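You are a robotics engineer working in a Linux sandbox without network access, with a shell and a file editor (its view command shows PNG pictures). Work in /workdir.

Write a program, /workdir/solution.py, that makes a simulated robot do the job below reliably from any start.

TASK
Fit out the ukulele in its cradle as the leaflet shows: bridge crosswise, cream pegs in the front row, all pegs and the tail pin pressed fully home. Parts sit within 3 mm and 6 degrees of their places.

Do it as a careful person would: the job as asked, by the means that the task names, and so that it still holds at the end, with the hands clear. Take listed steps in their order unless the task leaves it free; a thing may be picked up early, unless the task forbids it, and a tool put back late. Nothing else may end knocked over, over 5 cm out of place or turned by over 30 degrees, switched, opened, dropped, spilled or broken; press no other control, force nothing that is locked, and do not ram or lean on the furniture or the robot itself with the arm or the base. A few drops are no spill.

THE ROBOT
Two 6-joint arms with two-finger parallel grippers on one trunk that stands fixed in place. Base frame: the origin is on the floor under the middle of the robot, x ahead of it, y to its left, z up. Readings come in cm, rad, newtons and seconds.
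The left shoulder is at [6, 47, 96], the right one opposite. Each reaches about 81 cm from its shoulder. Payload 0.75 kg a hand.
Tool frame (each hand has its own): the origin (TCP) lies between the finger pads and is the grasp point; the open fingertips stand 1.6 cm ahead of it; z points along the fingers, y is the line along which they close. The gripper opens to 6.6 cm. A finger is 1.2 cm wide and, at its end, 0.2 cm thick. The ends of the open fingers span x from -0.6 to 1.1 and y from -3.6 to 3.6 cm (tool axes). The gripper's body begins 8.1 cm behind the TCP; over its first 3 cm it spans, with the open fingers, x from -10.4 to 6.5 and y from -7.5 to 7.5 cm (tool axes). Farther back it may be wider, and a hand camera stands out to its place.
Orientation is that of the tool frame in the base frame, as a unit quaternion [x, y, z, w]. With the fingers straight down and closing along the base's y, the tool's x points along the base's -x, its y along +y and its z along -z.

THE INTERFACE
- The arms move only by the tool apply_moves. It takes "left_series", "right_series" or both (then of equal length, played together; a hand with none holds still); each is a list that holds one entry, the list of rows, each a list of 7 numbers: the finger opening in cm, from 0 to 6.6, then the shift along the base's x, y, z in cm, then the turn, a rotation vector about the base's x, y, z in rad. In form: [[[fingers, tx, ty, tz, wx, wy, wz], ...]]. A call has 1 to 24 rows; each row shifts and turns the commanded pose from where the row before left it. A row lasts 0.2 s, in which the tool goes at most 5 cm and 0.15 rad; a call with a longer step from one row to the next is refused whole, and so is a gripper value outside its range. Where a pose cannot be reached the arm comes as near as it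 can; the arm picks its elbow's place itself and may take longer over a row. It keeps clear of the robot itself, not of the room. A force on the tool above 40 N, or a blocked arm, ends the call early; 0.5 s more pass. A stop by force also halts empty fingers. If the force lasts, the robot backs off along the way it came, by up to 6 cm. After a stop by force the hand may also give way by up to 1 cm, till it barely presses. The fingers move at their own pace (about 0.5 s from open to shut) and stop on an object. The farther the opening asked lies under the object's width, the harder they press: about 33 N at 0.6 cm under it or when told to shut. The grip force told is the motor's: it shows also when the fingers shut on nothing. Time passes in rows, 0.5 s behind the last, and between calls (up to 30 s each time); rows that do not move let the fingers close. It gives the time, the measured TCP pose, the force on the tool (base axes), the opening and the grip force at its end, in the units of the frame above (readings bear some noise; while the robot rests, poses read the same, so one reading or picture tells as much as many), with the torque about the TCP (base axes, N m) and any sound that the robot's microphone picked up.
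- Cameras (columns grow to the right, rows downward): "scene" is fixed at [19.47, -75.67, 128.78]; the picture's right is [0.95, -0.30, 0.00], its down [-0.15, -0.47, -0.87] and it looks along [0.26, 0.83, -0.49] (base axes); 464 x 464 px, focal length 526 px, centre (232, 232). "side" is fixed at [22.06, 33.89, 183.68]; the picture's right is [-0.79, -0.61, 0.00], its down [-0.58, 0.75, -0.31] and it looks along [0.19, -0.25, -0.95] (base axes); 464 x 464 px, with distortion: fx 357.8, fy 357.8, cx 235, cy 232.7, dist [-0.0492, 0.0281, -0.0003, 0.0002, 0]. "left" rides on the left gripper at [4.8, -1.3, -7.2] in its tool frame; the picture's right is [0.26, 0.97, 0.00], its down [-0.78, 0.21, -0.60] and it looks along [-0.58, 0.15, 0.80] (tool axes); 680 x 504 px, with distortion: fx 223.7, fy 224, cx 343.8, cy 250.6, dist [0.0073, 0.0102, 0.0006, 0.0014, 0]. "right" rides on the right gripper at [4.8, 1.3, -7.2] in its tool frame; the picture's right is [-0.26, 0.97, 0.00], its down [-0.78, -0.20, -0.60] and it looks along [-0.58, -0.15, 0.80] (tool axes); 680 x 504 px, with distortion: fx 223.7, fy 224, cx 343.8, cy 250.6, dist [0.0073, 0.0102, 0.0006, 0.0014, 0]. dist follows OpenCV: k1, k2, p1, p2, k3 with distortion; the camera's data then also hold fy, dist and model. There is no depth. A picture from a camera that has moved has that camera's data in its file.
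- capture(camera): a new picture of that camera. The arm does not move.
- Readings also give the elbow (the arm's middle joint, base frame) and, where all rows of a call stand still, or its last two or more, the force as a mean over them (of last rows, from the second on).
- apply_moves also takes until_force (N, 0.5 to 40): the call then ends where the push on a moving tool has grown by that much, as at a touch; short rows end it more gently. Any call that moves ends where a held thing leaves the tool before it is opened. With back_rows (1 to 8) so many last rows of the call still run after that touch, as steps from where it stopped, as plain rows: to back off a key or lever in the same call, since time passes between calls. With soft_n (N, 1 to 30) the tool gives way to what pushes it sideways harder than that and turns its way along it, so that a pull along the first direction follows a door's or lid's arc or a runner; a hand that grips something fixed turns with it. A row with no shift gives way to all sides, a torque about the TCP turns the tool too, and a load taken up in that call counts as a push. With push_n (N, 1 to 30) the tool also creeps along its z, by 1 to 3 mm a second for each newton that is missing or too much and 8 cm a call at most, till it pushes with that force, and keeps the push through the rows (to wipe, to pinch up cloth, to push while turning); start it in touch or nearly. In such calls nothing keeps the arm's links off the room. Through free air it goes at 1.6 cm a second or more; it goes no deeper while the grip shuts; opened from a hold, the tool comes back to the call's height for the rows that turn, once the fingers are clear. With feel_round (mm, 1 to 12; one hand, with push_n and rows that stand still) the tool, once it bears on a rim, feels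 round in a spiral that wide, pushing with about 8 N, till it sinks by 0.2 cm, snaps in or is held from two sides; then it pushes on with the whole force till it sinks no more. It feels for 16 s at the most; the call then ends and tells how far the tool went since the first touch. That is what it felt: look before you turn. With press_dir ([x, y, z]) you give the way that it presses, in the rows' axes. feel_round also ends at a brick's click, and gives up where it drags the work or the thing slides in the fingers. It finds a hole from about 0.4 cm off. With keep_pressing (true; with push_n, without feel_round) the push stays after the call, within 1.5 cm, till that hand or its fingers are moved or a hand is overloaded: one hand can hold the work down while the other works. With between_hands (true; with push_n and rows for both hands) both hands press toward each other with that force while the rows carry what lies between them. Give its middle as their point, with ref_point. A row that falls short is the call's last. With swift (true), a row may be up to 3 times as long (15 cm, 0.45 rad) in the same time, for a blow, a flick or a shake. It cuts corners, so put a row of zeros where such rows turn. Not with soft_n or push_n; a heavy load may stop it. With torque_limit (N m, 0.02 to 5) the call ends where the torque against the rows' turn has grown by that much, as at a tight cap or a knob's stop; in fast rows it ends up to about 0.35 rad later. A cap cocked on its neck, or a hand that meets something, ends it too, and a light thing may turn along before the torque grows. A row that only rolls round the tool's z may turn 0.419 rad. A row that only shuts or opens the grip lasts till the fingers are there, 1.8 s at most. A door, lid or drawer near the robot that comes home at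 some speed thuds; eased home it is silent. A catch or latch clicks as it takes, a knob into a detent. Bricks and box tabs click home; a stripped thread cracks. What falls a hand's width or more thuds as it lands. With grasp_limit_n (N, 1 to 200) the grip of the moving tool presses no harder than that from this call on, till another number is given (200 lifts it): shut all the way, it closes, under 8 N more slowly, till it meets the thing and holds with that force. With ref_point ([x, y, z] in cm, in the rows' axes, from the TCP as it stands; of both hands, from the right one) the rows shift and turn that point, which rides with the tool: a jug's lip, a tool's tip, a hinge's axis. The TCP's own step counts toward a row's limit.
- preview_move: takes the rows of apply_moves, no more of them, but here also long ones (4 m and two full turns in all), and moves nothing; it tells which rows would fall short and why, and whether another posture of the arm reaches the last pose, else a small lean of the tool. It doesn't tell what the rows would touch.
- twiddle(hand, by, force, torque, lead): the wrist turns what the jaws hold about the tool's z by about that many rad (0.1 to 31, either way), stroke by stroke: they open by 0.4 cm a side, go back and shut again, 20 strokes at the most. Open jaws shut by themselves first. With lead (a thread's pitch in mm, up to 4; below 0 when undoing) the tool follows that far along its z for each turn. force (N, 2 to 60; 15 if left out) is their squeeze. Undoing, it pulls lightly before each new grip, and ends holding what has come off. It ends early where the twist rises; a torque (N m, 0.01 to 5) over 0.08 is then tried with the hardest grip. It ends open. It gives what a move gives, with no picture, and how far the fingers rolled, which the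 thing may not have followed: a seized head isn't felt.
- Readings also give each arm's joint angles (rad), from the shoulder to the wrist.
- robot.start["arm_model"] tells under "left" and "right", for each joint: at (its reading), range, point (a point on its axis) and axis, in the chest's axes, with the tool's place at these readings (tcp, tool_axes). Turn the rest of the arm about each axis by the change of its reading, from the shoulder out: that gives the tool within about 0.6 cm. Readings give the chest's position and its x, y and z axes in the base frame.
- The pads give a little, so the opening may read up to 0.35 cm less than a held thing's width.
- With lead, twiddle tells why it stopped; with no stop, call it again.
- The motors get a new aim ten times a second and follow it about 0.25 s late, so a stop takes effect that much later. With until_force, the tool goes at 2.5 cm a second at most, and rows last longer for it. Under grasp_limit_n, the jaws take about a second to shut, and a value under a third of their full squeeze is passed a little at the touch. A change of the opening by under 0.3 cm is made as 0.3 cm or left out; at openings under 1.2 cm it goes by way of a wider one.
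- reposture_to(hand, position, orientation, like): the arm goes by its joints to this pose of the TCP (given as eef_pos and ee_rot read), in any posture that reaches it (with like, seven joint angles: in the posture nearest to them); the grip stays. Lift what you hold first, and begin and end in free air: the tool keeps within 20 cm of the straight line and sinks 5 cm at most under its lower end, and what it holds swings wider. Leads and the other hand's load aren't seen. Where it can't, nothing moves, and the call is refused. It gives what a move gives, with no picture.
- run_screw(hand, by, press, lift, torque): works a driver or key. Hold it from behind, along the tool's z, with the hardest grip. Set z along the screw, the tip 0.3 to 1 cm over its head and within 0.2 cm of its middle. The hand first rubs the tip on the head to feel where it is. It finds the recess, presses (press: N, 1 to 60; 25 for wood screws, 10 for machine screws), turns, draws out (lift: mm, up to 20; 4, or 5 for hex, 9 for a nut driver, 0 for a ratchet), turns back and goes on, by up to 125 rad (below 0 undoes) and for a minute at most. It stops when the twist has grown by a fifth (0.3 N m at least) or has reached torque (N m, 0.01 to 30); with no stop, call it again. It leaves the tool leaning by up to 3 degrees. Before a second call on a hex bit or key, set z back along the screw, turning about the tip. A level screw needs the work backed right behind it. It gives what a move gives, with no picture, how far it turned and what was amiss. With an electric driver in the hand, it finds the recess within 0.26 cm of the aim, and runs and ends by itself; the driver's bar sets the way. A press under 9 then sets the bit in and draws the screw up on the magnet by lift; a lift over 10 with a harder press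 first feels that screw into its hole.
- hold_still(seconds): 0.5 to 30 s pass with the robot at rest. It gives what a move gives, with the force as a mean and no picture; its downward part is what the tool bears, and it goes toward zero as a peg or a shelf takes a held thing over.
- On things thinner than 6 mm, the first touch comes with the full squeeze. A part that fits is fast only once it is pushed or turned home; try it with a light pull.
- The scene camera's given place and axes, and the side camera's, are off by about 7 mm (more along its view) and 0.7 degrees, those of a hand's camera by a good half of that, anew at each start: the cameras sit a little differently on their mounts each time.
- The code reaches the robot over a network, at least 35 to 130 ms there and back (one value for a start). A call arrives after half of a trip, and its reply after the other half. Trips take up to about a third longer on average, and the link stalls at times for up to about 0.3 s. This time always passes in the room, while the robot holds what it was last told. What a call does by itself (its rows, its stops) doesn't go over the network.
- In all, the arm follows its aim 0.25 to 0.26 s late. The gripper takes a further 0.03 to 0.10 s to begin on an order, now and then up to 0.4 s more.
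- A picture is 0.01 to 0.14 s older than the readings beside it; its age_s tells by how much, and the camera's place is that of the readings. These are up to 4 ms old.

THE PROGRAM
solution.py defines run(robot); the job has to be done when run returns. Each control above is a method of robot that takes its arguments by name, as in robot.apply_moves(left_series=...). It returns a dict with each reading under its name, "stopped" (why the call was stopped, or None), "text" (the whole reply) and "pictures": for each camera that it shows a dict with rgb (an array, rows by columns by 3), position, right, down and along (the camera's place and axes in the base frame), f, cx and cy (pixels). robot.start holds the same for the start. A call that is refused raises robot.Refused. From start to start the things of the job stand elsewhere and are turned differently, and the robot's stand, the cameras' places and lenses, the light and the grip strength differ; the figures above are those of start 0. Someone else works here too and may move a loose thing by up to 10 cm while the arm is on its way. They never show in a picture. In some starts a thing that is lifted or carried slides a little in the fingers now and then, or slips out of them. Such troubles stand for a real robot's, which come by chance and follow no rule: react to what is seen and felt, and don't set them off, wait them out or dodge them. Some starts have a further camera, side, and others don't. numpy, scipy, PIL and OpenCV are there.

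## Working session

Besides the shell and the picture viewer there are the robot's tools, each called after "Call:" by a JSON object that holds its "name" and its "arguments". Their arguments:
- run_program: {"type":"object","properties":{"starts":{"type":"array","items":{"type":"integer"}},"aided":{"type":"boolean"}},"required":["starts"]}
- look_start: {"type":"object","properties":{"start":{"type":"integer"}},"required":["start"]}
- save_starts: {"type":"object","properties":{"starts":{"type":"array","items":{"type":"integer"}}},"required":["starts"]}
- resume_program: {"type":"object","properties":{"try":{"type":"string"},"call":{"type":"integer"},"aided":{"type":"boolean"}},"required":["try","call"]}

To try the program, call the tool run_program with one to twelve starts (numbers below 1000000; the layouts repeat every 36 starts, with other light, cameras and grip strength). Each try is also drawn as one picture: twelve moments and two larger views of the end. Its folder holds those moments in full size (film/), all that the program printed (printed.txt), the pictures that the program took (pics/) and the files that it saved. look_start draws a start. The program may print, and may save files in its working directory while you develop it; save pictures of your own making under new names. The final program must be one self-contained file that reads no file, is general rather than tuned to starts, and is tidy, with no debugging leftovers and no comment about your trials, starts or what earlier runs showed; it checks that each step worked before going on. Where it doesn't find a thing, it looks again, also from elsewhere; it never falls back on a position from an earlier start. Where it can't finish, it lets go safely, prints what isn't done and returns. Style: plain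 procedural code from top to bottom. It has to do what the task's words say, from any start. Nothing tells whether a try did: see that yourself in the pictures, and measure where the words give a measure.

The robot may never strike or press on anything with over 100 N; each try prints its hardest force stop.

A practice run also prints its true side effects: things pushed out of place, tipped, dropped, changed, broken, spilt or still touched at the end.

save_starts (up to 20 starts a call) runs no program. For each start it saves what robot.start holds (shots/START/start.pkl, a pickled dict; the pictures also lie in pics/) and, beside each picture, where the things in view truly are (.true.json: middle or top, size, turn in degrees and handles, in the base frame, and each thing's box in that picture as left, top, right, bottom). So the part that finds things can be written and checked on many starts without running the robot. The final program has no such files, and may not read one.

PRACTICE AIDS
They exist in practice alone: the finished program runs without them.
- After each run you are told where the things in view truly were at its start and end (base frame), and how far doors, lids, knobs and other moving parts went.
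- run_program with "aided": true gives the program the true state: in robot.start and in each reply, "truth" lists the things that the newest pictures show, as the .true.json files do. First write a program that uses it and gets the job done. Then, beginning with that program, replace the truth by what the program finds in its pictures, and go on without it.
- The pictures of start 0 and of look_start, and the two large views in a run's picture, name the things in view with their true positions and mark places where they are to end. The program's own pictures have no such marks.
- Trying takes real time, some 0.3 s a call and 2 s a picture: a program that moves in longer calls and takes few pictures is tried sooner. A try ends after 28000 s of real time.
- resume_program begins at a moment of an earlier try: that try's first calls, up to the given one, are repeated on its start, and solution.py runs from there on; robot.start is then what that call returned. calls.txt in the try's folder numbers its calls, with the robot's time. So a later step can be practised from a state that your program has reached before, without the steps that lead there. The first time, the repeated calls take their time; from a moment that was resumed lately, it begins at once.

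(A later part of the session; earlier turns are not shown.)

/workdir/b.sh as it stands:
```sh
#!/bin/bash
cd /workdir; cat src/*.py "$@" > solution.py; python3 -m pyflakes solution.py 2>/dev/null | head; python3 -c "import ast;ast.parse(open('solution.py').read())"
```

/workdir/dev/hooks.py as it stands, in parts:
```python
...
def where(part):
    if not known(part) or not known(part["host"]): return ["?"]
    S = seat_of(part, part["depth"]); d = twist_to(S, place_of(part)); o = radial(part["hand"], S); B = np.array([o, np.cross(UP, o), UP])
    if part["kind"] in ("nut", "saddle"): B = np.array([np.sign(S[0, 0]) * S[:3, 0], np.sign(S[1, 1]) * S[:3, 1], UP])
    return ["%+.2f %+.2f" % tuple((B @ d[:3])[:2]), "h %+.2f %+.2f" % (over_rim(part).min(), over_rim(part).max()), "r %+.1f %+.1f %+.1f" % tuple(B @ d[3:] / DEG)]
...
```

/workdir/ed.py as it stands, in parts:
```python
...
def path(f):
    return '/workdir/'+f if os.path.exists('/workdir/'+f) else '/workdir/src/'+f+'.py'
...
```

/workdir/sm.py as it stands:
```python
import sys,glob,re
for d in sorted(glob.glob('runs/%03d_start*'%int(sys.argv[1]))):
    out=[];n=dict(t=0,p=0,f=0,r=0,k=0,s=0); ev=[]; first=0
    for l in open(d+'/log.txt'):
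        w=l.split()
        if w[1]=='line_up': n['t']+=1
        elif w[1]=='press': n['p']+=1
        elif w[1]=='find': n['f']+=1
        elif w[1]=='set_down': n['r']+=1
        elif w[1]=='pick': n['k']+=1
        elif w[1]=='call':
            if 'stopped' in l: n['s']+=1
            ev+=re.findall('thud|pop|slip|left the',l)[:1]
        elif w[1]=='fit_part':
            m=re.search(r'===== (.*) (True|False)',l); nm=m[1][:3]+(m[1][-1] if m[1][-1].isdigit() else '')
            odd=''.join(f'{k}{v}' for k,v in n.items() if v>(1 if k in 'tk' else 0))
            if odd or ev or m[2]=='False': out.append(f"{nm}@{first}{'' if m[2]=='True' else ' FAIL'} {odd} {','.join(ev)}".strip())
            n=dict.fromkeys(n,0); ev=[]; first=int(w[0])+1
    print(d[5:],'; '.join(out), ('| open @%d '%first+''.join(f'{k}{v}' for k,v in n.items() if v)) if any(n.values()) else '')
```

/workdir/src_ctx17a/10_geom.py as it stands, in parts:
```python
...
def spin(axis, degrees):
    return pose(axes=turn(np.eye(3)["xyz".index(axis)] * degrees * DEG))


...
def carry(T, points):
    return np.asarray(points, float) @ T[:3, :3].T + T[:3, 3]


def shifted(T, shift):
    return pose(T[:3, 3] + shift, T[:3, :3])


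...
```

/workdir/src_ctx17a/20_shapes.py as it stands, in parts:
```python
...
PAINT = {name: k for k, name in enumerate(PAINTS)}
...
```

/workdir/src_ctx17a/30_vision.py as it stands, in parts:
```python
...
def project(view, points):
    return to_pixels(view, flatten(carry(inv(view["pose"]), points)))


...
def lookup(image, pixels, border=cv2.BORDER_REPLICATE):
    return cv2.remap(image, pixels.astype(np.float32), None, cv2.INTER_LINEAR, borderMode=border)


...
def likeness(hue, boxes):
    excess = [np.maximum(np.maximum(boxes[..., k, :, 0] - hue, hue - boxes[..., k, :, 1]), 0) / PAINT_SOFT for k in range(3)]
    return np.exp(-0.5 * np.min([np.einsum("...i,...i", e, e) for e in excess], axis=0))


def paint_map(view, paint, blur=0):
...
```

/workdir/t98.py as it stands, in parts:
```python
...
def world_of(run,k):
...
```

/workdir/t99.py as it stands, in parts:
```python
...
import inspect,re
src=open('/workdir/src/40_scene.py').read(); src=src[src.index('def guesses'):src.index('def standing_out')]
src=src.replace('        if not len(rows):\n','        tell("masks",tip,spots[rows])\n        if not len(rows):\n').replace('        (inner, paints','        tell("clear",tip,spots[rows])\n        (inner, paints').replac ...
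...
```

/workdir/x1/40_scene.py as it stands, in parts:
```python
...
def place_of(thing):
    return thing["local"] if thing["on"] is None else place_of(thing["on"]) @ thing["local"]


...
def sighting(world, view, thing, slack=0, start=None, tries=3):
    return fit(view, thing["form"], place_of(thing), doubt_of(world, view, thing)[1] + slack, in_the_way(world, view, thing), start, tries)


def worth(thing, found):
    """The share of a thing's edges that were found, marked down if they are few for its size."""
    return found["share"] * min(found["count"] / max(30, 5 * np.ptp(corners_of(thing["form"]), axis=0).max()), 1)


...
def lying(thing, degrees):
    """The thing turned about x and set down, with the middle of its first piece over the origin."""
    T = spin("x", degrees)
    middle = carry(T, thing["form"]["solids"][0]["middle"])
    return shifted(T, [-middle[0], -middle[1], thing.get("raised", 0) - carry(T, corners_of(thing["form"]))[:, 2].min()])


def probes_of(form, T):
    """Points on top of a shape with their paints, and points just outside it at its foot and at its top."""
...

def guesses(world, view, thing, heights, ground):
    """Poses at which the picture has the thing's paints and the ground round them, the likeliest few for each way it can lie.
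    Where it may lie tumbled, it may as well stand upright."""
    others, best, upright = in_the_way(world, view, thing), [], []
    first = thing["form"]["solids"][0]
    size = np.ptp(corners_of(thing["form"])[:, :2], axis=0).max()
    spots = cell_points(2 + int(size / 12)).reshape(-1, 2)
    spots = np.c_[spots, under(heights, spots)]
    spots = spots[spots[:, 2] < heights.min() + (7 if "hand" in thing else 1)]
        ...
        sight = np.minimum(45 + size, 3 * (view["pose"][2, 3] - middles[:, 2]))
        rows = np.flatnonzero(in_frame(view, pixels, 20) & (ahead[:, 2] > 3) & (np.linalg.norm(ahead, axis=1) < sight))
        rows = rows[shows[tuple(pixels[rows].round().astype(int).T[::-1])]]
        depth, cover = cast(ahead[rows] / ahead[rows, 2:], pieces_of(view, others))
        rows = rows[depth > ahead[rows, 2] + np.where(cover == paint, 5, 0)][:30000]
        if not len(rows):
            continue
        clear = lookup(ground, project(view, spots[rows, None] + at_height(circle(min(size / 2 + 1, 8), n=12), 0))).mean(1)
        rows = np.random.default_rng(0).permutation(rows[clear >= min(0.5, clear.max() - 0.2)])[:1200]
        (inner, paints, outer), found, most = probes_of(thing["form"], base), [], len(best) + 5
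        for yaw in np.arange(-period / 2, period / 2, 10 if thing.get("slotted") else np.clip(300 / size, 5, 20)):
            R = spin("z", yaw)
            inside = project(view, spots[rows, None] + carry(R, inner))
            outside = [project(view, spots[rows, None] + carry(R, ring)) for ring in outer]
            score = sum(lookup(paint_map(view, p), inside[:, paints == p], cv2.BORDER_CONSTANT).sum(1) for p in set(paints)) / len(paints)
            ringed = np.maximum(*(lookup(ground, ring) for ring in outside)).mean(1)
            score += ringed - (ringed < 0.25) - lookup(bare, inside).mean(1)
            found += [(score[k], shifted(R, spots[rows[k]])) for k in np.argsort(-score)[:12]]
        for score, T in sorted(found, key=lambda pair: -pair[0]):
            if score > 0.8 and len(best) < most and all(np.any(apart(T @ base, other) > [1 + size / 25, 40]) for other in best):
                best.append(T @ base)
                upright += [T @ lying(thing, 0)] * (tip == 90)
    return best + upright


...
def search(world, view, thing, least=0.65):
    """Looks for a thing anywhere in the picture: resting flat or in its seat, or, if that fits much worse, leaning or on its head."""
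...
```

```bash
cd /workdir && python3 - <<'E'
from ed import *
s=open('src/40_scene.py').read()
a=s.index('        (inner, paints, outer), found, most'); b=s.index('    return best + upright')
s=s[:a]+'''        places = spots[np.random.default_rng(0).permutation(rows[clear >= min(0.5, clear.max() - 0.2)])[:1200]]
        yaws, probes = np.arange(-period / 2, period / 2, np.clip(300 / size, 5, 20)), probes_of(thing["form"], base)
        scores = np.array([likeness(view, ground, probes, spin("z", yaw), places) for yaw in yaws])
        for T in peaks(scores, yaws, period, places, 1 + size / 25):
            best.append(T @ base)
            upright += [T @ lying(thing, 0)] * (tip == 90)
'''+s[b:]
s=s.replace('''        rows = np.random.default_rng(0).permutation(rows[clear >= min(0.5, clear.max() - 0.2)])[:1200]
''','')
s=s.replace('''def guesses(''','''def likeness(view, ground, probes, R, places):
    """How well the picture has the probes' paints, and the ground round them, at each of the places."""
    inner, paints, outer = probes
    inside = project(view, places[:, None] + carry(R, inner))
    painted = sum(lookup(paint_map(view, p), inside[:, paints == p], cv2.BORDER_CONSTANT).sum(1) for p in set(paints)) / len(paints)
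    ringed = np.maximum(*(lookup(ground, project(view, places[:, None] + carry(R, ring))) for ring in outer)).mean(1)
    return painted + ringed - (ringed < 0.25) - lookup(paint_map(view, PAINT["table"]), inside).mean(1)


def peaks(scores, yaws, period, places, step):
    """The best few poses by a table of scores, yaws by places. Each one marks down its neighbours, so that no region takes them all."""
    scores, found = np.where(scores > 0.8, scores, -np.inf), []
    while len(found) < 6 and scores.max() > -np.inf:
        j, k = np.unravel_index(scores.argmax(), scores.shape)
        found.append(shifted(spin("z", yaws[j]), places[k]))
        away, turned = np.linalg.norm(places - places[k], axis=1), np.abs((yaws - yaws[j] + period / 2) % period - period / 2)
        scores = np.where(np.outer(turned <= 40, away <= step), -np.inf, scores - 0.2 * (away < 6))
    return found


def guesses(''',1)
open('src/40_scene.py','w').write(s)
E
sed -n '1,/^if not os.path.exists/p' t98.py | sed '$d' > t100.py && cat >> t100.py <<'E'
res={}; t0=time.time()
for d in sorted(glob.glob('/workdir/runs/046_*')):
    run=os.path.basename(d)
    for k in (0,2,4,6):
        w,v,A=world_of(run,k); w['begun']=False
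        for n in ('soundboard','fretboard','nut','medallion 1','medallion 2','rack','block','ukulele'):
            w,v,A=world_of(run,k); w['begun']=False
            if n not in A: continue
            p=w['things'][n]
            if worth(p,sighting(w,v,p))<0.7: continue
            for m in w['things'].values():
                if m.get('kept',(0,))[0] is p: m.update(on=None,local=None)
            p.update(on=None,local=None); ok=search(w,v,p); r='miss'
            if ok: r='good' if np.linalg.norm((place_of(p)-A[n])[:3,3])<0.7 else 'WRONG'
            res.setdefault((n[:9],r),[]).append(run[9:]+'/%d'%k)
print(' | '.join('%s %s %d %s'%(*k,len(v),v[:3] if k[1]!='good' else '') for k,v in sorted(res.items())),time.time()-t0)
E
(python3 t100.py src_ctx17a > /tmp/c.txt 2>&1 &); python3 t98.py > /tmp/b.txt 2>&1; python3 t100.py > /tmp/d.txt 2>&1; cut -c1-200 /tmp/b.txt; tail -n 3 /tmp/c.txt /tmp/d.txt
```

```text
Traceback (most recent call last):
  File "/workdir/t98.py", line 38, in <module>
    ok=search(w,v,p); r='miss'
  File "/workdir/src/40_scene.py", line 237, in search
    rough, ground = 0.4 + size / 40, ground_in(view, others)
                                     ~~~~~~~~~^^^^^^^^^^^^^^
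  File "/workdir/src/40_scene.py", line 161, in ground_in
    return np.maximum(paint_map(view, PAINT["table"]), covered)
                      ~~~~~~~~~^^^^^^^^^^^^^^^^^^^^^^
  File "/workdir/src/30_vision.py", line 74, in paint_map
    else likeness(maps["hue"], PAINT_BOX[paint]))
         ~~~~~~~~^^^^^^^^^^^^^^^^^^^^^^^^^^^^^^^
TypeError: likeness() missing 3 required positional arguments: 'probes', 'R', and 'places'
==> /tmp/c.txt <==
    match = np.where((samples["outside"] == PAINT["any"])[:, None], 1 - 0.7 * likeness(outer, box_in), likeness(outer, box_out))
                                                                              ~~~~~~~~^^^^^^^^^^^^^^^
TypeError: likeness() missing 3 required positional arguments: 'probes', 'R', and 'places'

==> /tmp/d.txt <==
    match = np.where((samples["outside"] == PAINT["any"])[:, None], 1 - 0.7 * likeness(outer, box_in), likeness(outer, box_out))
                                                                              ~~~~~~~~^^^^^^^^^^^^^^^
TypeError: likeness() missing 3 required positional arguments: 'probes', 'R', and 'places'
```

```bash
cd /workdir && sed -i 's/likeness(view, ground, probes/promise(view, ground, probes/' src/40_scene.py && (python3 t100.py src_ctx17a > /tmp/c.txt 2>&1 &); python3 t98.py > /tmp/b.txt 2>&1; python3 t100.py > /tmp/d.txt 2>&1; cut -c1-200 /tmp/b.txt; tail -n 3 /tmp/c.txt /tmp/d.txt
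```

```text
('nut', 'lying', 'good') 24 
('nut', 'up', 'WRONG') 1 ['045279/40']
('nut', 'up', 'good') 47 
('saddle', 'lying', 'good') 15 
('saddle', 'up', 'WRONG') 1 ['046303/39']
('saddle', 'up', 'good') 28 
('saddle', 'up', 'miss') 2 ['051309/100', '051309/100']
159.58020734786987
==> /tmp/c.txt <==
block WRONG 1 ['307/2'] | block good 21  | block miss 1 ['299/6'] | fretboard WRONG 2 ['301/4', '304/2'] | fretboard good 14  | medallion WRONG 1 ['299/2'] | medallion good 32  | medallion miss 4 ['303/4', '307/2', '308/6'] | nut good 20  | nut miss 2 ['298/6', '304/4'] | rack good 4  | soundboar WRONG 5 ['301/2', '304/2', '306/2'] | soundboar good 26  | soundboar miss 1 ['300/0'] | ukulele good 18  | ukulele miss 4 ['302/6', '303/2', '303/6'] 122.50721788406372

==> /tmp/d.txt <==
block WRONG 1 ['307/2'] | block good 21  | block miss 1 ['299/6'] | fretboard WRONG 2 ['301/4', '304/2'] | fretboard good 14  | medallion WRONG 3 ['298/0', '299/2', '299/4'] | medallion good 30  | medallion miss 4 ['303/4', '307/2', '308/6'] | nut good 21  | nut miss 1 ['298/6'] | rack good 4  | soundboar WRONG 6 ['298/0', '301/2', '304/2'] | soundboar good 25  | soundboar miss 1 ['300/0'] | ukulele good 18  | ukulele miss 4 ['302/6', '303/2', '303/6'] 137.54671120643616
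```

```bash
cd /workdir && sed -i "s|append(run\[9:\]+'/%d'%k)|append(run[9:]+'/%d'%k+(' off %.1f at %.0f'%(np.linalg.norm((place_of(p)-A[n])[:3,3]),np.linalg.norm((v['pose']-A[n])[:3,3])) if ok else ''))|; s|v\[:3\]|v[:7]|" t100.py && python3 t100.py | tr '|' '\n' | grep WRONG
```

```text
block WRONG 1 ['307/2 off 0.7 at 33'] 
 fretboard WRONG 2 ['301/4 off 0.7 at 31', '304/2 off 1.0 at 43'] 
 medallion WRONG 3 ['298/0 off 12.4 at 38', '299/2 off 14.5 at 38', '299/4 off 14.7 at 30'] 
 soundboar WRONG 6 ['298/0 off 1.1 at 43', '301/2 off 0.8 at 43', '304/2 off 0.9 at 41', '306/2 off 1.0 at 41', '307/0 off 0.9 at 45', '307/2 off 1.0 at 44'] 
```

```bash
cd /workdir && rm -rf x1 x2; ./b.sh && python3 lint.py; mkdir -p src_ctx17b && cp src/*.py src_ctx17b/; ./b.sh dev/hooks.py
```

```text
unused [] twice []
long [] 1969 lines
```

Call:
{"name": "run_program", "arguments": {"starts": [310,311,312,313,314,315,316,317,318,319,320,321]}}

```text
start 310: the program ran to its end; ended at 1116 s after 684 calls; force stops 1, the hardest at 40 N; side effects: none; picture: runs/052_start310/film.png
truly, at the start (base frame, cm): round soundboard middle [57.2, 38.2, 74.9], turned -133.0 degrees; cream bone saddle middle [39.0, 28.5, 75.4], turned -90.0 degrees; black string nut middle [64.0, 22.8, 74.9], turned -25.0 degrees; dark fretboard middle [38.7, -4.2, 75.1], turned -89.0 degrees; shell medallion middle [37.6, -22.1, 74.7], turned 54.0 degrees; shell medallion middle [39.6, 16.1, 74.7], turned -118.0 degrees; cream tuning peg middle [37.0, -30.5, 76.3], turned -90.0 degrees; cream tuning peg middle [37.0, -35.5, 76.3], turned -90.0 degrees; cream tuning peg middle [37.0, -40.5, 76.3], turned -90.0 degrees; cream tuning peg middle [37.0, -45.5, 76.3],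 turned -90.0 degrees; black tuning peg middle [42.5, -30.5, 76.3], turned -90.0 degrees; black tuning peg middle [42.5, -35.5, 76.3], turned -90.0 degrees; black tuning peg middle [42.5, -40.5, 76.3], turned -90.0 degrees; black tuning peg middle [42.5, -45.5, 76.3], turned -90.0 degrees; brass tail pin middle [39.7, -50.5, 76.0], turned -90.0 degrees; ukulele body middle [56.0, -10.7, 76.9], turned -90.0 degrees
truly, at the end (base frame, cm): round soundboard middle [56.2, 7.5, 78.1], turned -89.0 degrees; cream bone saddle middle [56.2, 7.5, 79.2], turned 91.0 degrees; black string nut middle [56.0, -24.3, 78.1], turned -90.0 degrees; dark fretboard middle [56.0, -13.6, 78.2], turned -90.0 degrees; shell medallion middle [58.9, -1.0, 77.9], turned 150.0 degrees; shell medallion middle [53.5, -1.0, 77.9], turned -46.0 degrees; cream tuning peg middle [53.6, -28.0, 78.4], turned 30.0 degrees; cream tuning peg middle [53.6, -31.0, 78.4], turned -106.0 degrees; cream tuning peg middle [53.6, -34.0, 78.4], turned 45.0 degrees; cream tuning peg middle [53.6, -36.9, 78.4], turned 45.0 degrees; black tuning peg middle [58.2, -28.0, 78.4], turned 16.0 degrees; black tuning peg middle [58.2, -31.0, 78.4], turned 30.0 degrees; black tuning peg middle [58.2, -34.0, 78.4], turned -91.0 degrees; black tuning peg middle [58.1, -37.0, 78.4], turned 28.0 degrees; brass tail pin middle [56.2, 15.8, 78.0], turned 41.0 degrees
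The ukulele is fitted out.
167 looks 684 calls 1116 s; wall 1351

start 311: the program ran to its end; ended at 1289 s after 829 calls; force stops 0; side effects: none; picture: runs/052_start311/film.png
truly, at the start (base frame, cm): round soundboard middle [66.5, 45.1, 74.9], turned -33.0 degrees; cream bone saddle middle [44.0, 43.5, 75.4], turned -90.0 degrees; black string nut middle [47.4, 50.6, 74.9], turned -1.0 degrees; dark fretboard middle [43.2, 6.3, 75.2], turned -82.0 degrees; shell medallion middle [45.3, 30.2, 74.7], turned -36.0 degrees; shell medallion middle [44.6, -9.8, 74.7], turned -68.0 degrees; cream tuning peg middle [42.0, -15.5, 76.3], turned -90.0 degrees; cream tuning peg middle [42.0, -20.5, 76.3], turned -90.0 degrees; cream tuning peg middle [42.0, -25.5, 76.3], turned -90.0 degrees; cream tuning peg middle [42.0, -30.5, 76.3], turned -90.0 degrees; black tuning peg middle [47.5, -15.5, 76.3], turned -90.0 degrees; black tuning peg middle [47.5, -20.5, 76.3], turned -90.0 degrees; black tuning peg middle [47.5, -25.5, 76.3], turned -90.0 degrees; black tuning peg middle [47.5, -30.5, 76.3], turned -90.0 degrees; brass tail pin middle [44.7, -35.5, 76.0], turned -90.0 degrees; ukulele body middle [61.0, 4.3, 76.9], turned -90.0 degrees
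truly, at the end (base frame, cm): round soundboard middle [61.2, 22.4, 78.1], turned -87.0 degrees; cream bone saddle middle [61.2, 22.4, 79.3], turned -87.0 degrees; black string nut middle [61.0, -9.4, 78.1], turned 90.0 degrees; dark fretboard middle [61.0, 1.4, 78.2], turned -90.0 degrees; shell medallion middle [58.4, 13.9, 77.9], turned -107.0 degrees; shell medallion middle [63.8, 13.9, 77.9], turned -60.0 degrees; cream tuning peg middle [58.6, -13.1, 78.4], turned -148.0 degrees; cream tuning peg middle [58.6, -16.1, 78.4], turned -124.0 degrees; cream tuning peg middle [58.5, -19.1, 78.4], turned -13.0 degrees; cream tuning peg middle [58.5, -22.1, 78.4], turned 14.0 degrees; black tuning peg middle [63.2, -13.1, 78.4], turned -46.0 degrees; black tuning peg middle [63.2, -16.1, 78.3], turned -30.0 degrees; black tuning peg middle [63.1, -19.1, 78.4], turned -30.0 degrees; black tuning peg middle [63.1, -22.1, 78.4], turned -121.0 degrees; brass tail pin middle [61.2, 30.7, 78.0], turned 30.0 degrees
The ukulele is fitted out.
202 looks 829 calls 1289 s; wall 1591

start 312: the program ran to its end; ended at 1083 s after 722 calls; force stops 0; side effects: none; picture: runs/052_start312/film.png
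truly, at the start (base frame, cm): round soundboard middle [53.6, 36.5, 74.9], turned -39.0 degrees; cream bone saddle middle [39.0, 28.5, 75.4], turned -90.0 degrees; black string nut middle [43.8, -3.6, 74.9], turned 124.0 degrees; dark fretboard middle [38.5, -8.5, 75.2], turned -90.0 degrees; shell medallion middle [35.8, 8.8, 74.7], turned 45.0 degrees; shell medallion middle [32.3, -1.5, 74.7], turned -21.0 degrees; cream tuning peg middle [37.0, -30.5, 76.3], turned -90.0 degrees; cream tuning peg middle [37.0, -35.5, 76.3], turned -90.0 degrees; cream tuning peg middle [37.0, -40.5, 76.3], turned -90.0 degrees; cream tuning peg middle [37.0, -45.5, 76.3], turned -90.0 degrees; black tuning peg middle [42.5, -30.5, 76.3], turned -90.0 degrees; black tuning peg middle [42.5, -35.5, 76.3], turned -90.0 degrees; black tuning peg middle [42.5, -40.5, 76.3], turned -90.0 degrees; black tuning peg middle [42.5, -45.5, 76.3], turned -90.0 degrees; brass tail pin middle [39.8, -50.5, 76.0], turned -90.0 degrees; ukulele body middle [56.0, -10.7, 76.9], turned -90.0 degrees
truly, at the end (base frame, cm): round soundboard middle [55.9, 7.5, 78.1], turned -89.0 degrees; cream bone saddle middle [55.9, 7.5, 79.2], turned 91.0 degrees; black string nut middle [56.1, -24.3, 78.1], turned 90.0 degrees; dark fretboard middle [56.0, -13.6, 78.2], turned -90.0 degrees; shell medallion middle [58.7, -0.9, 77.9], turned -14.0 degrees; shell medallion middle [53.3, -0.9, 77.9], turned -90.0 degrees; cream tuning peg middle [53.7, -28.0, 78.4], turned -16.0 degrees; cream tuning peg middle [53.8, -31.0, 78.4], turned 16.0 degrees; cream tuning peg middle [53.8, -34.0, 78.4], turned -138.0 degrees; cream tuning peg middle [53.8, -37.0, 78.4], turned 30.0 degrees; black tuning peg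 middle [58.3, -27.9, 78.5], turned 15.0 degrees; black tuning peg middle [58.4, -30.9, 78.4], turned 30.0 degrees; black tuning peg middle [58.4, -33.9, 78.4], turned 46.0 degrees; black tuning peg middle [58.4, -36.9, 78.4], turned -105.0 degrees; brass tail pin middle [55.9, 15.9, 78.0], turned 135.0 degrees
The ukulele is fitted out.
168 looks 722 calls 1083 s; wall 1372

start 313: the program ran to its end; ended at 1509 s after 968 calls; force stops 0; side effects: none; picture: runs/052_start313/film.png
truly, at the start (base frame, cm): round soundboard middle [62.1, 37.6, 74.9], turned 39.0 degrees; cream bone saddle middle [39.0, 28.5, 75.4], turned -90.0 degrees; black string nut middle [42.8, 10.8, 74.9], turned -63.0 degrees; dark fretboard middle [34.9, -0.6, 75.1], turned -94.0 degrees; shell medallion middle [33.5, -16.3, 74.7], turned -145.0 degrees; shell medallion middle [49.5, 39.2, 74.7], turned 59.0 degrees; cream tuning peg middle [37.0, -30.5, 76.3], turned -90.0 degrees; cream tuning peg middle [37.0, -35.5, 76.3], turned -90.0 degrees; cream tuning peg middle [37.0, -40.5, 76.3], turned -90.0 degrees; cream tuning peg middle [37.0, -45.5, 76.3], turned -90.0 degrees; black tuning peg middle [42.5, -30.5, 76.3], turned -90.0 degrees; black tuning peg middle [42.5, -35.5, 76.3], turned -90.0 degrees; black tuning peg middle [42.5, -40.5, 76.3], turned -90.0 degrees; black tuning peg middle [42.5, -45.5, 76.3], turned -90.0 degrees; brass tail pin middle [39.7, -50.5, 76.0], turned -90.0 degrees; ukulele body middle [56.0, -10.7, 76.9], turned -90.0 degrees
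truly, at the end (base frame, cm): round soundboard middle [56.1, 7.5, 78.1], turned 91.0 degrees; cream bone saddle middle [56.1, 7.5, 79.2], turned 91.0 degrees; black string nut middle [56.0, -24.3, 78.1], turned 90.0 degrees; dark fretboard middle [56.0, -13.5, 78.2], turned -90.0 degrees; shell medallion middle [53.3, -0.9, 77.9], turned -32.0 degrees; shell medallion middle [58.7, -1.0, 77.9], turned -74.0 degrees; cream tuning peg middle [53.6, -28.0, 78.4], turned 30.0 degrees; cream tuning peg middle [53.6, -30.9, 78.4], turned -135.0 degrees; cream tuning peg middle [53.6, -34.0, 78.4], turned -106.0 degrees; cream tuning peg middle [53.6, -37.0, 78.4], turned 45.0 degrees; black tuning peg middle [58.2, -28.0, 78.4], turned -107.0 degrees; black tuning peg middle [58.2, -31.0, 78.4], turned 29.0 degrees; black tuning peg middle [58.2, -34.0, 78.4], turned -107.0 degrees; black tuning peg middle [58.2, -37.0, 78.4], turned -107.0 degrees; brass tail pin middle [56.1, 15.8, 78.0], turned 8.0 degrees
The ukulele is fitted out.
208 looks 968 calls 1509 s; wall 1817

start 314: the program ran to its end; ended at 1129 s after 699 calls; force stops 0; side effects: none; picture: runs/052_start314/film.png
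truly, at the start (base frame, cm): round soundboard middle [63.4, 32.5, 74.9], turned -65.0 degrees; cream bone saddle middle [39.0, 28.5, 75.4], turned -90.0 degrees; black string nut middle [38.4, 9.3, 74.9], turned -74.0 degrees; dark fretboard middle [34.9, -12.4, 75.0], turned -88.0 degrees; shell medallion middle [52.7, 43.1, 74.7], turned 131.0 degrees; shell medallion middle [37.4, 3.2, 74.7], turned -79.0 degrees; cream tuning peg middle [37.0, -30.5, 76.3], turned -90.0 degrees; cream tuning peg middle [37.0, -35.5, 76.3], turned -90.0 degrees; cream tuning peg middle [37.0, -40.5, 76.3], turned -90.0 degrees; cream tuning peg middle [37.0, -45.5, 76.3], turned -90.0 degrees; black tuning peg middle [42.5, -30.5, 76.3], turned -90.0 degrees; black tuning peg middle [42.5, -35.5, 76.3], turned -90.0 degrees; black tuning peg middle [42.5, -40.5, 76.3], turned -90.0 degrees; black tuning peg middle [42.5, -45.5, 76.3], turned -90.0 degrees; brass tail pin middle [39.7, -50.5, 76.0], turned -90.0 degrees; ukulele body middle [56.0, -10.7, 76.9], turned -90.0 degrees
truly, at the end (base frame, cm): round soundboard middle [56.2, 7.4, 78.1], turned -89.0 degrees; cream bone saddle middle [56.3, 7.4, 79.2], turned 91.0 degrees; black string nut middle [56.0, -24.4, 78.1], turned -90.0 degrees; dark fretboard middle [56.0, -13.6, 78.2], turned -91.0 degrees; shell medallion middle [53.4, -1.1, 77.9], turned 14.0 degrees; shell medallion middle [58.8, -1.0, 77.9], turned -148.0 degrees; cream tuning peg middle [53.6, -28.0, 78.4], turned -151.0 degrees; cream tuning peg middle [53.6, -31.0, 78.4], turned -141.0 degrees; cream tuning peg middle [53.5, -34.1, 78.4], turned -121.0 degrees; cream tuning peg middle [53.5, -37.0, 78.4], turned -120.0 degrees; black tuning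 peg middle [58.2, -28.1, 78.4], turned -180.0 degrees; black tuning peg middle [58.2, -31.1, 78.4], turned 1.0 degrees; black tuning peg middle [58.1, -34.1, 78.5], turned 13.0 degrees; black tuning peg middle [58.1, -37.1, 78.4], turned -122.0 degrees; brass tail pin middle [56.2, 15.7, 78.0], turned -106.0 degrees
The ukulele is fitted out.
170 looks 699 calls 1129 s; wall 1395

start 315: the program ran to its end; ended at 1096 s after 702 calls; force stops 1, the hardest at 40 N; side effects: none; picture: runs/052_start315/film.png
truly, at the start (base frame, cm): round soundboard middle [62.6, 39.1, 74.9], turned -132.0 degrees; cream bone saddle middle [44.0, 38.5, 75.4], turned -90.0 degrees; black string nut middle [37.2, 29.7, 74.9], turned -23.0 degrees; dark fretboard middle [43.2, 2.0, 75.2], turned -111.0 degrees; shell medallion middle [47.9, 22.8, 74.7], turned -126.0 degrees; shell medallion middle [50.9, 46.7, 74.7], turned 142.0 degrees; cream tuning peg middle [42.0, -20.5, 76.3], turned -90.0 degrees; cream tuning peg middle [42.0, -25.5, 76.3], turned -90.0 degrees; cream tuning peg middle [42.0, -30.5, 76.3], turned -90.0 degrees; cream tuning peg middle [42.0, -35.5, 76.3], turned -90.0 degrees; black tuning peg middle [47.5, -20.5, 76.3], turned -90.0 degrees; black tuning peg middle [47.5, -25.5, 76.3], turned -90.0 degrees; black tuning peg middle [47.5, -30.5, 76.3], turned -90.0 degrees; black tuning peg middle [47.5, -35.5, 76.3], turned -90.0 degrees; brass tail pin middle [44.7, -40.5, 76.0], turned -90.0 degrees; ukulele body middle [61.0, -0.7, 76.9], turned -90.0 degrees
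truly, at the end (base frame, cm): round soundboard middle [61.2, 17.4, 78.1], turned -91.0 degrees; cream bone saddle middle [61.3, 17.4, 79.2], turned 89.0 degrees; black string nut middle [61.0, -14.4, 78.1], turned -90.0 degrees; dark fretboard middle [61.0, -3.6, 78.2], turned -90.0 degrees; shell medallion middle [63.9, 8.9, 77.9], turned -45.0 degrees; shell medallion middle [58.5, 8.9, 77.9], turned -179.0 degrees; cream tuning peg middle [58.6, -18.0, 78.4], turned -74.0 degrees; cream tuning peg middle [58.6, -21.0, 78.4], turned -29.0 degrees; cream tuning peg middle [58.6, -24.0, 78.4], turned 17.0 degrees; cream tuning peg middle [58.6, -27.0, 78.4], turned 28.0 degrees; black tuning peg middle [63.2, -18.1, 78.4], turned -44.0 degrees; black tuning peg middle [63.2, -21.1, 78.4], turned -17.0 degrees; black tuning peg middle [63.2, -24.1, 78.4], turned -2.0 degrees; black tuning peg middle [63.2, -27.0, 78.4], turned -15.0 degrees; brass tail pin middle [61.2, 25.7, 78.0], turned 90.0 degrees
The ukulele is fitted out.
173 looks 702 calls 1096 s; wall 1367

start 316: the program ran to its end; ended at 1107 s after 679 calls; force stops 0; side effects: none; picture: runs/052_start316/film.png
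truly, at the start (base frame, cm): round soundboard middle [65.9, 36.1, 74.9], turned 100.0 degrees; cream bone saddle middle [39.0, 28.5, 75.4], turned -90.0 degrees; black string nut middle [63.8, 25.9, 74.9], turned -115.0 degrees; dark fretboard middle [41.5, -12.4, 75.0], turned -77.0 degrees; shell medallion middle [38.7, 4.4, 74.7], turned 85.0 degrees; shell medallion middle [36.2, 10.5, 74.7], turned 11.0 degrees; cream tuning peg middle [37.0, -30.5, 76.3], turned -90.0 degrees; cream tuning peg middle [37.0, -35.5, 76.3], turned -90.0 degrees; cream tuning peg middle [37.0, -40.5, 76.3], turned -90.0 degrees; cream tuning peg middle [37.0, -45.5, 76.3], turned -90.0 degrees; black tuning peg middle [42.5, -30.5, 76.3], turned -90.0 degrees; black tuning peg middle [42.5, -35.5, 76.3], turned -90.0 degrees; black tuning peg middle [42.5, -40.5, 76.3], turned -90.0 degrees; black tuning peg middle [42.5, -45.5, 76.3], turned -90.0 degrees; brass tail pin middle [39.7, -50.5, 76.0], turned -90.0 degrees; ukulele body middle [56.0, -10.7, 76.9], turned -90.0 degrees
truly, at the end (base frame, cm): round soundboard middle [55.9, 7.5, 78.1], turned 90.0 degrees; cream bone saddle middle [56.0, 7.5, 79.2], turned 90.0 degrees; black string nut middle [56.1, -24.3, 78.1], turned 90.0 degrees; dark fretboard middle [56.1, -13.5, 78.2], turned -90.0 degrees; shell medallion middle [58.7, -0.9, 77.9], turned 16.0 degrees; shell medallion middle [53.3, -0.9, 77.9], turned 30.0 degrees; cream tuning peg middle [53.8, -27.9, 78.4], turned 31.0 degrees; cream tuning peg middle [53.8, -30.9, 78.4], turned 45.0 degrees; cream tuning peg middle [53.8, -34.0, 78.4], turned -107.0 degrees; cream tuning peg middle [53.9, -37.0, 78.4], turned 46.0 degrees; black tuning peg middle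 [58.4, -27.9, 78.5], turned 15.0 degrees; black tuning peg middle [58.4, -30.9, 78.4], turned 31.0 degrees; black tuning peg middle [58.4, -33.9, 78.4], turned -89.0 degrees; black tuning peg middle [58.5, -37.0, 78.5], turned 29.0 degrees; brass tail pin middle [55.8, 15.9, 78.0], turned 88.0 degrees
The ukulele is fitted out.
172 looks 679 calls 1107 s; wall 1364

start 317: the program ran to its end; ended at 1158 s after 756 calls; force stops 0; side effects: none; picture: runs/052_start317/film.png
truly, at the start (base frame, cm): round soundboard middle [53.1, 33.7, 74.9], turned 129.0 degrees; cream bone saddle middle [39.0, 33.5, 75.4], turned -90.0 degrees; black string nut middle [44.4, 43.9, 74.9], turned 81.0 degrees; dark fretboard middle [39.5, -10.0, 75.2], turned -87.0 degrees; shell medallion middle [33.7, 4.9, 74.7], turned -111.0 degrees; shell medallion middle [36.1, 20.0, 74.7], turned 68.0 degrees; cream tuning peg middle [37.0, -25.5, 76.3], turned -90.0 degrees; cream tuning peg middle [37.0, -30.5, 76.3], turned -90.0 degrees; cream tuning peg middle [37.0, -35.5, 76.3], turned -90.0 degrees; cream tuning peg middle [37.0, -40.5, 76.3], turned -90.0 degrees; black tuning peg middle [42.5, -25.5, 76.3], turned -90.0 degrees; black tuning peg middle [42.5, -30.5, 76.3], turned -90.0 degrees; black tuning peg middle [42.5, -35.5, 76.3], turned -90.0 degrees; black tuning peg middle [42.5, -40.5, 76.3], turned -90.0 degrees; brass tail pin middle [39.7, -45.5, 76.0], turned -90.0 degrees; ukulele body middle [56.0, -5.7, 76.9], turned -90.0 degrees
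truly, at the end (base frame, cm): round soundboard middle [56.2, 12.4, 78.1], turned 89.0 degrees; cream bone saddle middle [56.2, 12.4, 79.2], turned -91.0 degrees; black string nut middle [55.9, -19.4, 78.2], turned 90.0 degrees; dark fretboard middle [56.0, -8.6, 78.2], turned -90.0 degrees; shell medallion middle [53.4, 3.9, 77.9], turned -149.0 degrees; shell medallion middle [58.8, 3.8, 77.9], turned 134.0 degrees; cream tuning peg middle [53.6, -23.1, 78.4], turned 16.0 degrees; cream tuning peg middle [53.6, -26.1, 78.4], turned 30.0 degrees; cream tuning peg middle [53.5, -29.1, 78.4], turned 43.0 degrees; cream tuning peg middle [53.5, -32.1, 78.4], turned -108.0 degrees; black tuning peg middle [58.2, -23.1, 78.4], turned -72.0 degrees; black tuning peg middle [58.1, -26.1, 78.4], turned -110.0 degrees; black tuning peg middle [58.1, -29.1, 78.4], turned -91.0 degrees; black tuning peg middle [58.1, -32.1, 78.4], turned -90.0 degrees; brass tail pin middle [56.2, 20.7, 78.0], turned 135.0 degrees
The ukulele is fitted out.
173 looks 756 calls 1158 s; wall 1483

start 318: the program ran to its end; ended at 1122 s after 719 calls; force stops 1, the hardest at 40 N; side effects: none; picture: runs/052_start318/film.png
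truly, at the start (base frame, cm): round soundboard middle [63.7, 26.9, 74.9], turned -9.0 degrees; cream bone saddle middle [39.0, 28.5, 75.4], turned -90.0 degrees; black string nut middle [40.8, 5.5, 74.9], turned 145.0 degrees; dark fretboard middle [35.8, -8.4, 75.2], turned -85.0 degrees; shell medallion middle [52.1, 26.1, 74.7], turned -89.0 degrees; shell medallion middle [49.8, 36.1, 74.7], turned -8.0 degrees; cream tuning peg middle [37.0, -30.5, 76.3], turned -90.0 degrees; cream tuning peg middle [37.0, -35.5, 76.3], turned -90.0 degrees; cream tuning peg middle [37.0, -40.5, 76.3], turned -90.0 degrees; cream tuning peg middle [37.0, -45.5, 76.3], turned -90.0 degrees; black tuning peg middle [42.5, -30.5, 76.3], turned -90.0 degrees; black tuning peg middle [42.5, -35.5, 76.3], turned -90.0 degrees; black tuning peg middle [42.5, -40.5, 76.3], turned -90.0 degrees; black tuning peg middle [42.5, -45.5, 76.3], turned -90.0 degrees; brass tail pin middle [39.7, -50.5, 76.0], turned -90.0 degrees; ukulele body middle [56.0, -10.7, 76.9], turned -90.0 degrees
truly, at the end (base frame, cm): round soundboard middle [56.2, 7.4, 78.1], turned -88.0 degrees; cream bone saddle middle [56.3, 7.4, 79.3], turned 93.0 degrees; black string nut middle [55.9, -24.4, 78.1], turned 89.0 degrees; dark fretboard middle [56.0, -13.6, 78.2], turned -91.0 degrees; shell medallion middle [53.5, -1.1, 77.9], turned -18.0 degrees; shell medallion middle [58.8, -1.2, 77.9], turned 60.0 degrees; cream tuning peg middle [53.6, -28.1, 78.3], turned 29.0 degrees; cream tuning peg middle [53.6, -31.1, 78.4], turned 44.0 degrees; cream tuning peg middle [53.5, -34.1, 78.3], turned 43.0 degrees; cream tuning peg middle [53.5, -37.1, 78.5], turned 44.0 degrees; black tuning peg middle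 [58.2, -28.1, 78.4], turned 30.0 degrees; black tuning peg middle [58.2, -31.1, 78.4], turned -90.0 degrees; black tuning peg middle [58.1, -34.1, 78.4], turned 19.0 degrees; black tuning peg middle [58.1, -37.1, 78.5], turned 44.0 degrees; brass tail pin middle [56.2, 15.7, 78.0], turned 40.0 degrees
The ukulele is fitted out.
165 looks 719 calls 1122 s; wall 1434

start 319: the program ran to its end; ended at 1107 s after 715 calls; force stops 1, the hardest at 40 N; side effects: none; picture: runs/052_start319/film.png
truly, at the start (base frame, cm): round soundboard middle [64.5, 21.9, 74.9], turned 38.0 degrees; cream bone saddle middle [34.0, 23.5, 75.4], turned -90.0 degrees; black string nut middle [40.6, 30.8, 74.9], turned 2.0 degrees; dark fretboard middle [34.8, -2.3, 75.1], turned -72.0 degrees; shell medallion middle [52.0, 23.8, 74.7], turned -148.0 degrees; shell medallion middle [44.8, 23.9, 74.7], turned 177.0 degrees; cream tuning peg middle [32.0, -35.5, 76.3], turned -90.0 degrees; cream tuning peg middle [32.0, -40.5, 76.3], turned -90.0 degrees; cream tuning peg middle [32.0, -45.5, 76.3], turned -90.0 degrees; cream tuning peg middle [32.0, -50.5, 76.3], turned -90.0 degrees; black tuning peg middle [37.5, -35.5, 76.3], turned -90.0 degrees; black tuning peg middle [37.5, -40.5, 76.3], turned -90.0 degrees; black tuning peg middle [37.5, -45.5, 76.3], turned -90.0 degrees; black tuning peg middle [37.5, -50.5, 76.3], turned -90.0 degrees; brass tail pin middle [34.7, -55.5, 76.0], turned -90.0 degrees; ukulele body middle [51.0, -15.7, 76.9], turned -90.0 degrees
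truly, at the end (base frame, cm): round soundboard middle [51.2, 2.4, 78.1], turned 89.0 degrees; cream bone saddle middle [51.2, 2.4, 79.2], turned 89.0 degrees; black string nut middle [51.0, -29.4, 78.1], turned 90.0 degrees; dark fretboard middle [51.0, -18.7, 78.2], turned -90.0 degrees; shell medallion middle [53.8, -6.1, 77.9], turned -89.0 degrees; shell medallion middle [48.4, -6.1, 77.9], turned 78.0 degrees; cream tuning peg middle [48.6, -33.0, 78.4], turned -121.0 degrees; cream tuning peg middle [48.6, -36.1, 78.4], turned -137.0 degrees; cream tuning peg middle [48.6, -39.0, 78.4], turned -123.0 degrees; cream tuning peg middle [48.6, -42.0, 78.4], turned -94.0 degrees; black tuning peg middle [53.2, -33.1, 78.4], turned -107.0 degrees; black tuning peg middle [53.2, -36.1, 78.4], turned -123.0 degrees; black tuning peg middle [53.2, -39.1, 78.5], turned -106.0 degrees; black tuning peg middle [53.2, -42.1, 78.5], turned -107.0 degrees; brass tail pin middle [51.2, 10.7, 78.0], turned -132.0 degrees
The ukulele is fitted out.
177 looks 715 calls 1107 s; wall 1407

start 320: the program ran to its end; ended at 1151 s after 731 calls; force stops 0; side effects: none; picture: runs/052_start320/film.png
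truly, at the start (base frame, cm): round soundboard middle [71.2, 44.0, 74.9], turned -123.0 degrees; cream bone saddle middle [44.0, 43.5, 75.4], turned -90.0 degrees; black string nut middle [47.0, 24.9, 74.9], turned -6.0 degrees; dark fretboard middle [44.8, 6.1, 75.2], turned -87.0 degrees; shell medallion middle [39.3, 24.3, 74.7], turned -101.0 degrees; shell medallion middle [37.8, 8.0, 74.7], turned 1.0 degrees; cream tuning peg middle [42.0, -15.5, 76.3], turned -90.0 degrees; cream tuning peg middle [42.0, -20.5, 76.3], turned -90.0 degrees; cream tuning peg middle [42.0, -25.5, 76.3], turned -90.0 degrees; cream tuning peg middle [42.0, -30.5, 76.3], turned -90.0 degrees; black tuning peg middle [47.5, -15.5, 76.3], turned -90.0 degrees; black tuning peg middle [47.5, -20.5, 76.3], turned -90.0 degrees; black tuning peg middle [47.5, -25.5, 76.3], turned -90.0 degrees; black tuning peg middle [47.5, -30.5, 76.3], turned -90.0 degrees; brass tail pin middle [44.7, -35.5, 76.0], turned -90.0 degrees; ukulele body middle [61.0, 4.3, 76.9], turned -90.0 degrees
truly, at the end (base frame, cm): round soundboard middle [61.2, 22.4, 78.1], turned -90.0 degrees; cream bone saddle middle [61.2, 22.5, 79.3], turned -90.0 degrees; black string nut middle [61.0, -9.4, 78.1], turned -90.0 degrees; dark fretboard middle [61.1, 1.4, 78.2], turned -90.0 degrees; shell medallion middle [63.9, 13.9, 77.9], turned -16.0 degrees; shell medallion middle [58.5, 14.0, 77.9], turned 73.0 degrees; cream tuning peg middle [58.6, -13.0, 78.4], turned -151.0 degrees; cream tuning peg middle [58.6, -16.0, 78.4], turned -17.0 degrees; cream tuning peg middle [58.6, -19.0, 78.4], turned -122.0 degrees; cream tuning peg middle [58.6, -22.0, 78.4], turned 1.0 degrees; black tuning peg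 middle [63.3, -13.1, 78.4], turned -137.0 degrees; black tuning peg middle [63.2, -16.0, 78.4], turned -30.0 degrees; black tuning peg middle [63.2, -19.0, 78.4], turned -133.0 degrees; black tuning peg middle [63.2, -22.1, 78.4], turned -15.0 degrees; brass tail pin middle [61.2, 30.8, 78.0], turned 60.0 degrees
The ukulele is fitted out.
166 looks 731 calls 1151 s; wall 1467

start 321: the program ran to its end; ended at 1187 s after 737 calls; force stops 0; side effects: none; picture: runs/052_start321/film.png
truly, at the start (base frame, cm): round soundboard middle [65.4, 46.4, 74.9], turned 117.0 degrees; cream bone saddle middle [44.0, 43.5, 75.4], turned -90.0 degrees; black string nut middle [41.9, 33.5, 74.9], turned 25.0 degrees; dark fretboard middle [42.5, -0.3, 75.2], turned -78.0 degrees; shell medallion middle [45.2, 26.8, 74.7], turned -136.0 degrees; shell medallion middle [52.4, 37.5, 74.7], turned 124.0 degrees; cream tuning peg middle [42.0, -15.5, 76.3], turned -90.0 degrees; cream tuning peg middle [42.0, -20.5, 76.3], turned -90.0 degrees; cream tuning peg middle [42.0, -25.5, 76.3], turned -90.0 degrees; cream tuning peg middle [42.0, -30.5, 76.3], turned -90.0 degrees; black tuning peg middle [47.5, -15.5, 76.3], turned -90.0 degrees; black tuning peg middle [47.5, -20.5, 76.3], turned -90.0 degrees; black tuning peg middle [47.5, -25.5, 76.3], turned -90.0 degrees; black tuning peg middle [47.5, -30.5, 76.3], turned -90.0 degrees; brass tail pin middle [44.8, -35.5, 76.0], turned -90.0 degrees; ukulele body middle [61.0, 4.3, 76.9], turned -90.0 degrees
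truly, at the end (base frame, cm): round soundboard middle [61.2, 22.5, 78.1], turned 90.0 degrees; cream bone saddle middle [61.3, 22.5, 79.2], turned -90.0 degrees; black string nut middle [60.9, -9.4, 78.1], turned 90.0 degrees; dark fretboard middle [61.0, 1.4, 78.2], turned -90.0 degrees; shell medallion middle [58.4, 14.0, 77.9], turned -75.0 degrees; shell medallion middle [63.8, 14.0, 77.9], turned -179.0 degrees; cream tuning peg middle [58.6, -13.0, 78.4], turned -136.0 degrees; cream tuning peg middle [58.5, -16.0, 78.4], turned -137.0 degrees; cream tuning peg middle [58.5, -19.1, 78.4], turned -180.0 degrees; cream tuning peg middle [58.5, -22.1, 78.4], turned 1.0 degrees; black tuning peg middle [63.2, -13.1, 78.3], turned -46.0 degrees; black tuning peg middle [63.1, -16.1, 78.4], turned -45.0 degrees; black tuning peg middle [63.1, -19.1, 78.4], turned -122.0 degrees; black tuning peg middle [63.1, -22.1, 78.4], turned -121.0 degrees; brass tail pin middle [61.2, 30.8, 78.0], turned -131.0 degrees
The ukulele is fitted out.
173 looks 737 calls 1187 s; wall 1519
```

```bash
cd /workdir && python3 sm.py 52 2>&1 | tail -60; diff -r src src_ctx17b && echo same; cat b.sh; wc -l src/*
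```

```text
052_start310 nut@22 r1k2; tai@47 r1k2; med1@63 s1; med2@71 f1k2; bla1@88 p1; cre1@127 p1 
052_start311 nut@22 r1k2; sad@38 t2k2; tai@56 p1r1k2; bla1@95 p1; bla2@108 p1; bla3@121 p1; cre2@152 t2p1r1k2; cre3@180 p1 
052_start312 sou@0 t3; tai@46 p1r1k2; med1@68 t2; med2@78 t2; cre1@124 p1; cre3@146 p1 
052_start313 nut@22 t8r2k5; tai@74 p1r1k2; med2@104 t3r1k2; bla1@124 p1; bla3@146 p1; bla4@159 p1 
052_start314 tai@40 p1r1k2; med2@70 f1k2; bla4@113 p1; cre1@126 p1; cre2@139 p1 
052_start315 sou@0 f1k2s1 left the; nut@26 r1k2; tai@52 p1r1k2; bla2@99 p1; bla3@112 p1s1; cre1@133 p1 
052_start316 nut@22 r1k2; tai@47 p1r1k2; cre1@120 p1; cre2@133 p1; cre3@146 p1; cre4@159 p1 
052_start317 nut@24 r1k2; tai@49 p1r1k2; bla2@96 t4; cre1@129 p1; cre2@142 p1 
052_start318 nut@22 t3; tai@45 p1r1k2; med2@75 s1; bla3@101 p1; cre1@122 p1; cre3@143 p1 
052_start319 nut@24 t3r1k2; sad@44 f1; tai@58 p1; med1@73 s1; med2@84 k2; bla2@102 p1; cre1@133 p1; cre3@155 p1 
052_start320 nut@22 t2r1k2; tai@50 p1r1k2; med2@80 k3; bla4@116 p1 
052_start321 nut@22 r1k2; tai@47 p2r1k2; bla1@90 p1; cre2@138 p1; cre4@160 p1 
same
#!/bin/bash
cd /workdir; cat src/*.py "$@" > solution.py; python3 -m pyflakes solution.py 2>/dev/null | head; python3 -c "import ast;ast.parse(open('solution.py').read())"
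    6 src/00_head.py
   84 src/10_geom.py
   57 src/15_kinematics.py
   71 src/20_shapes.py
  271 src/30_vision.py
  150 src/35_things.py
  293 src/40_scene.py
  204 src/50_arm.py
  162 src/60_plan.py
  109 src/70_survey.py
  440 src/75_hands.py
  121 src/80_job.py
 1968 total
```

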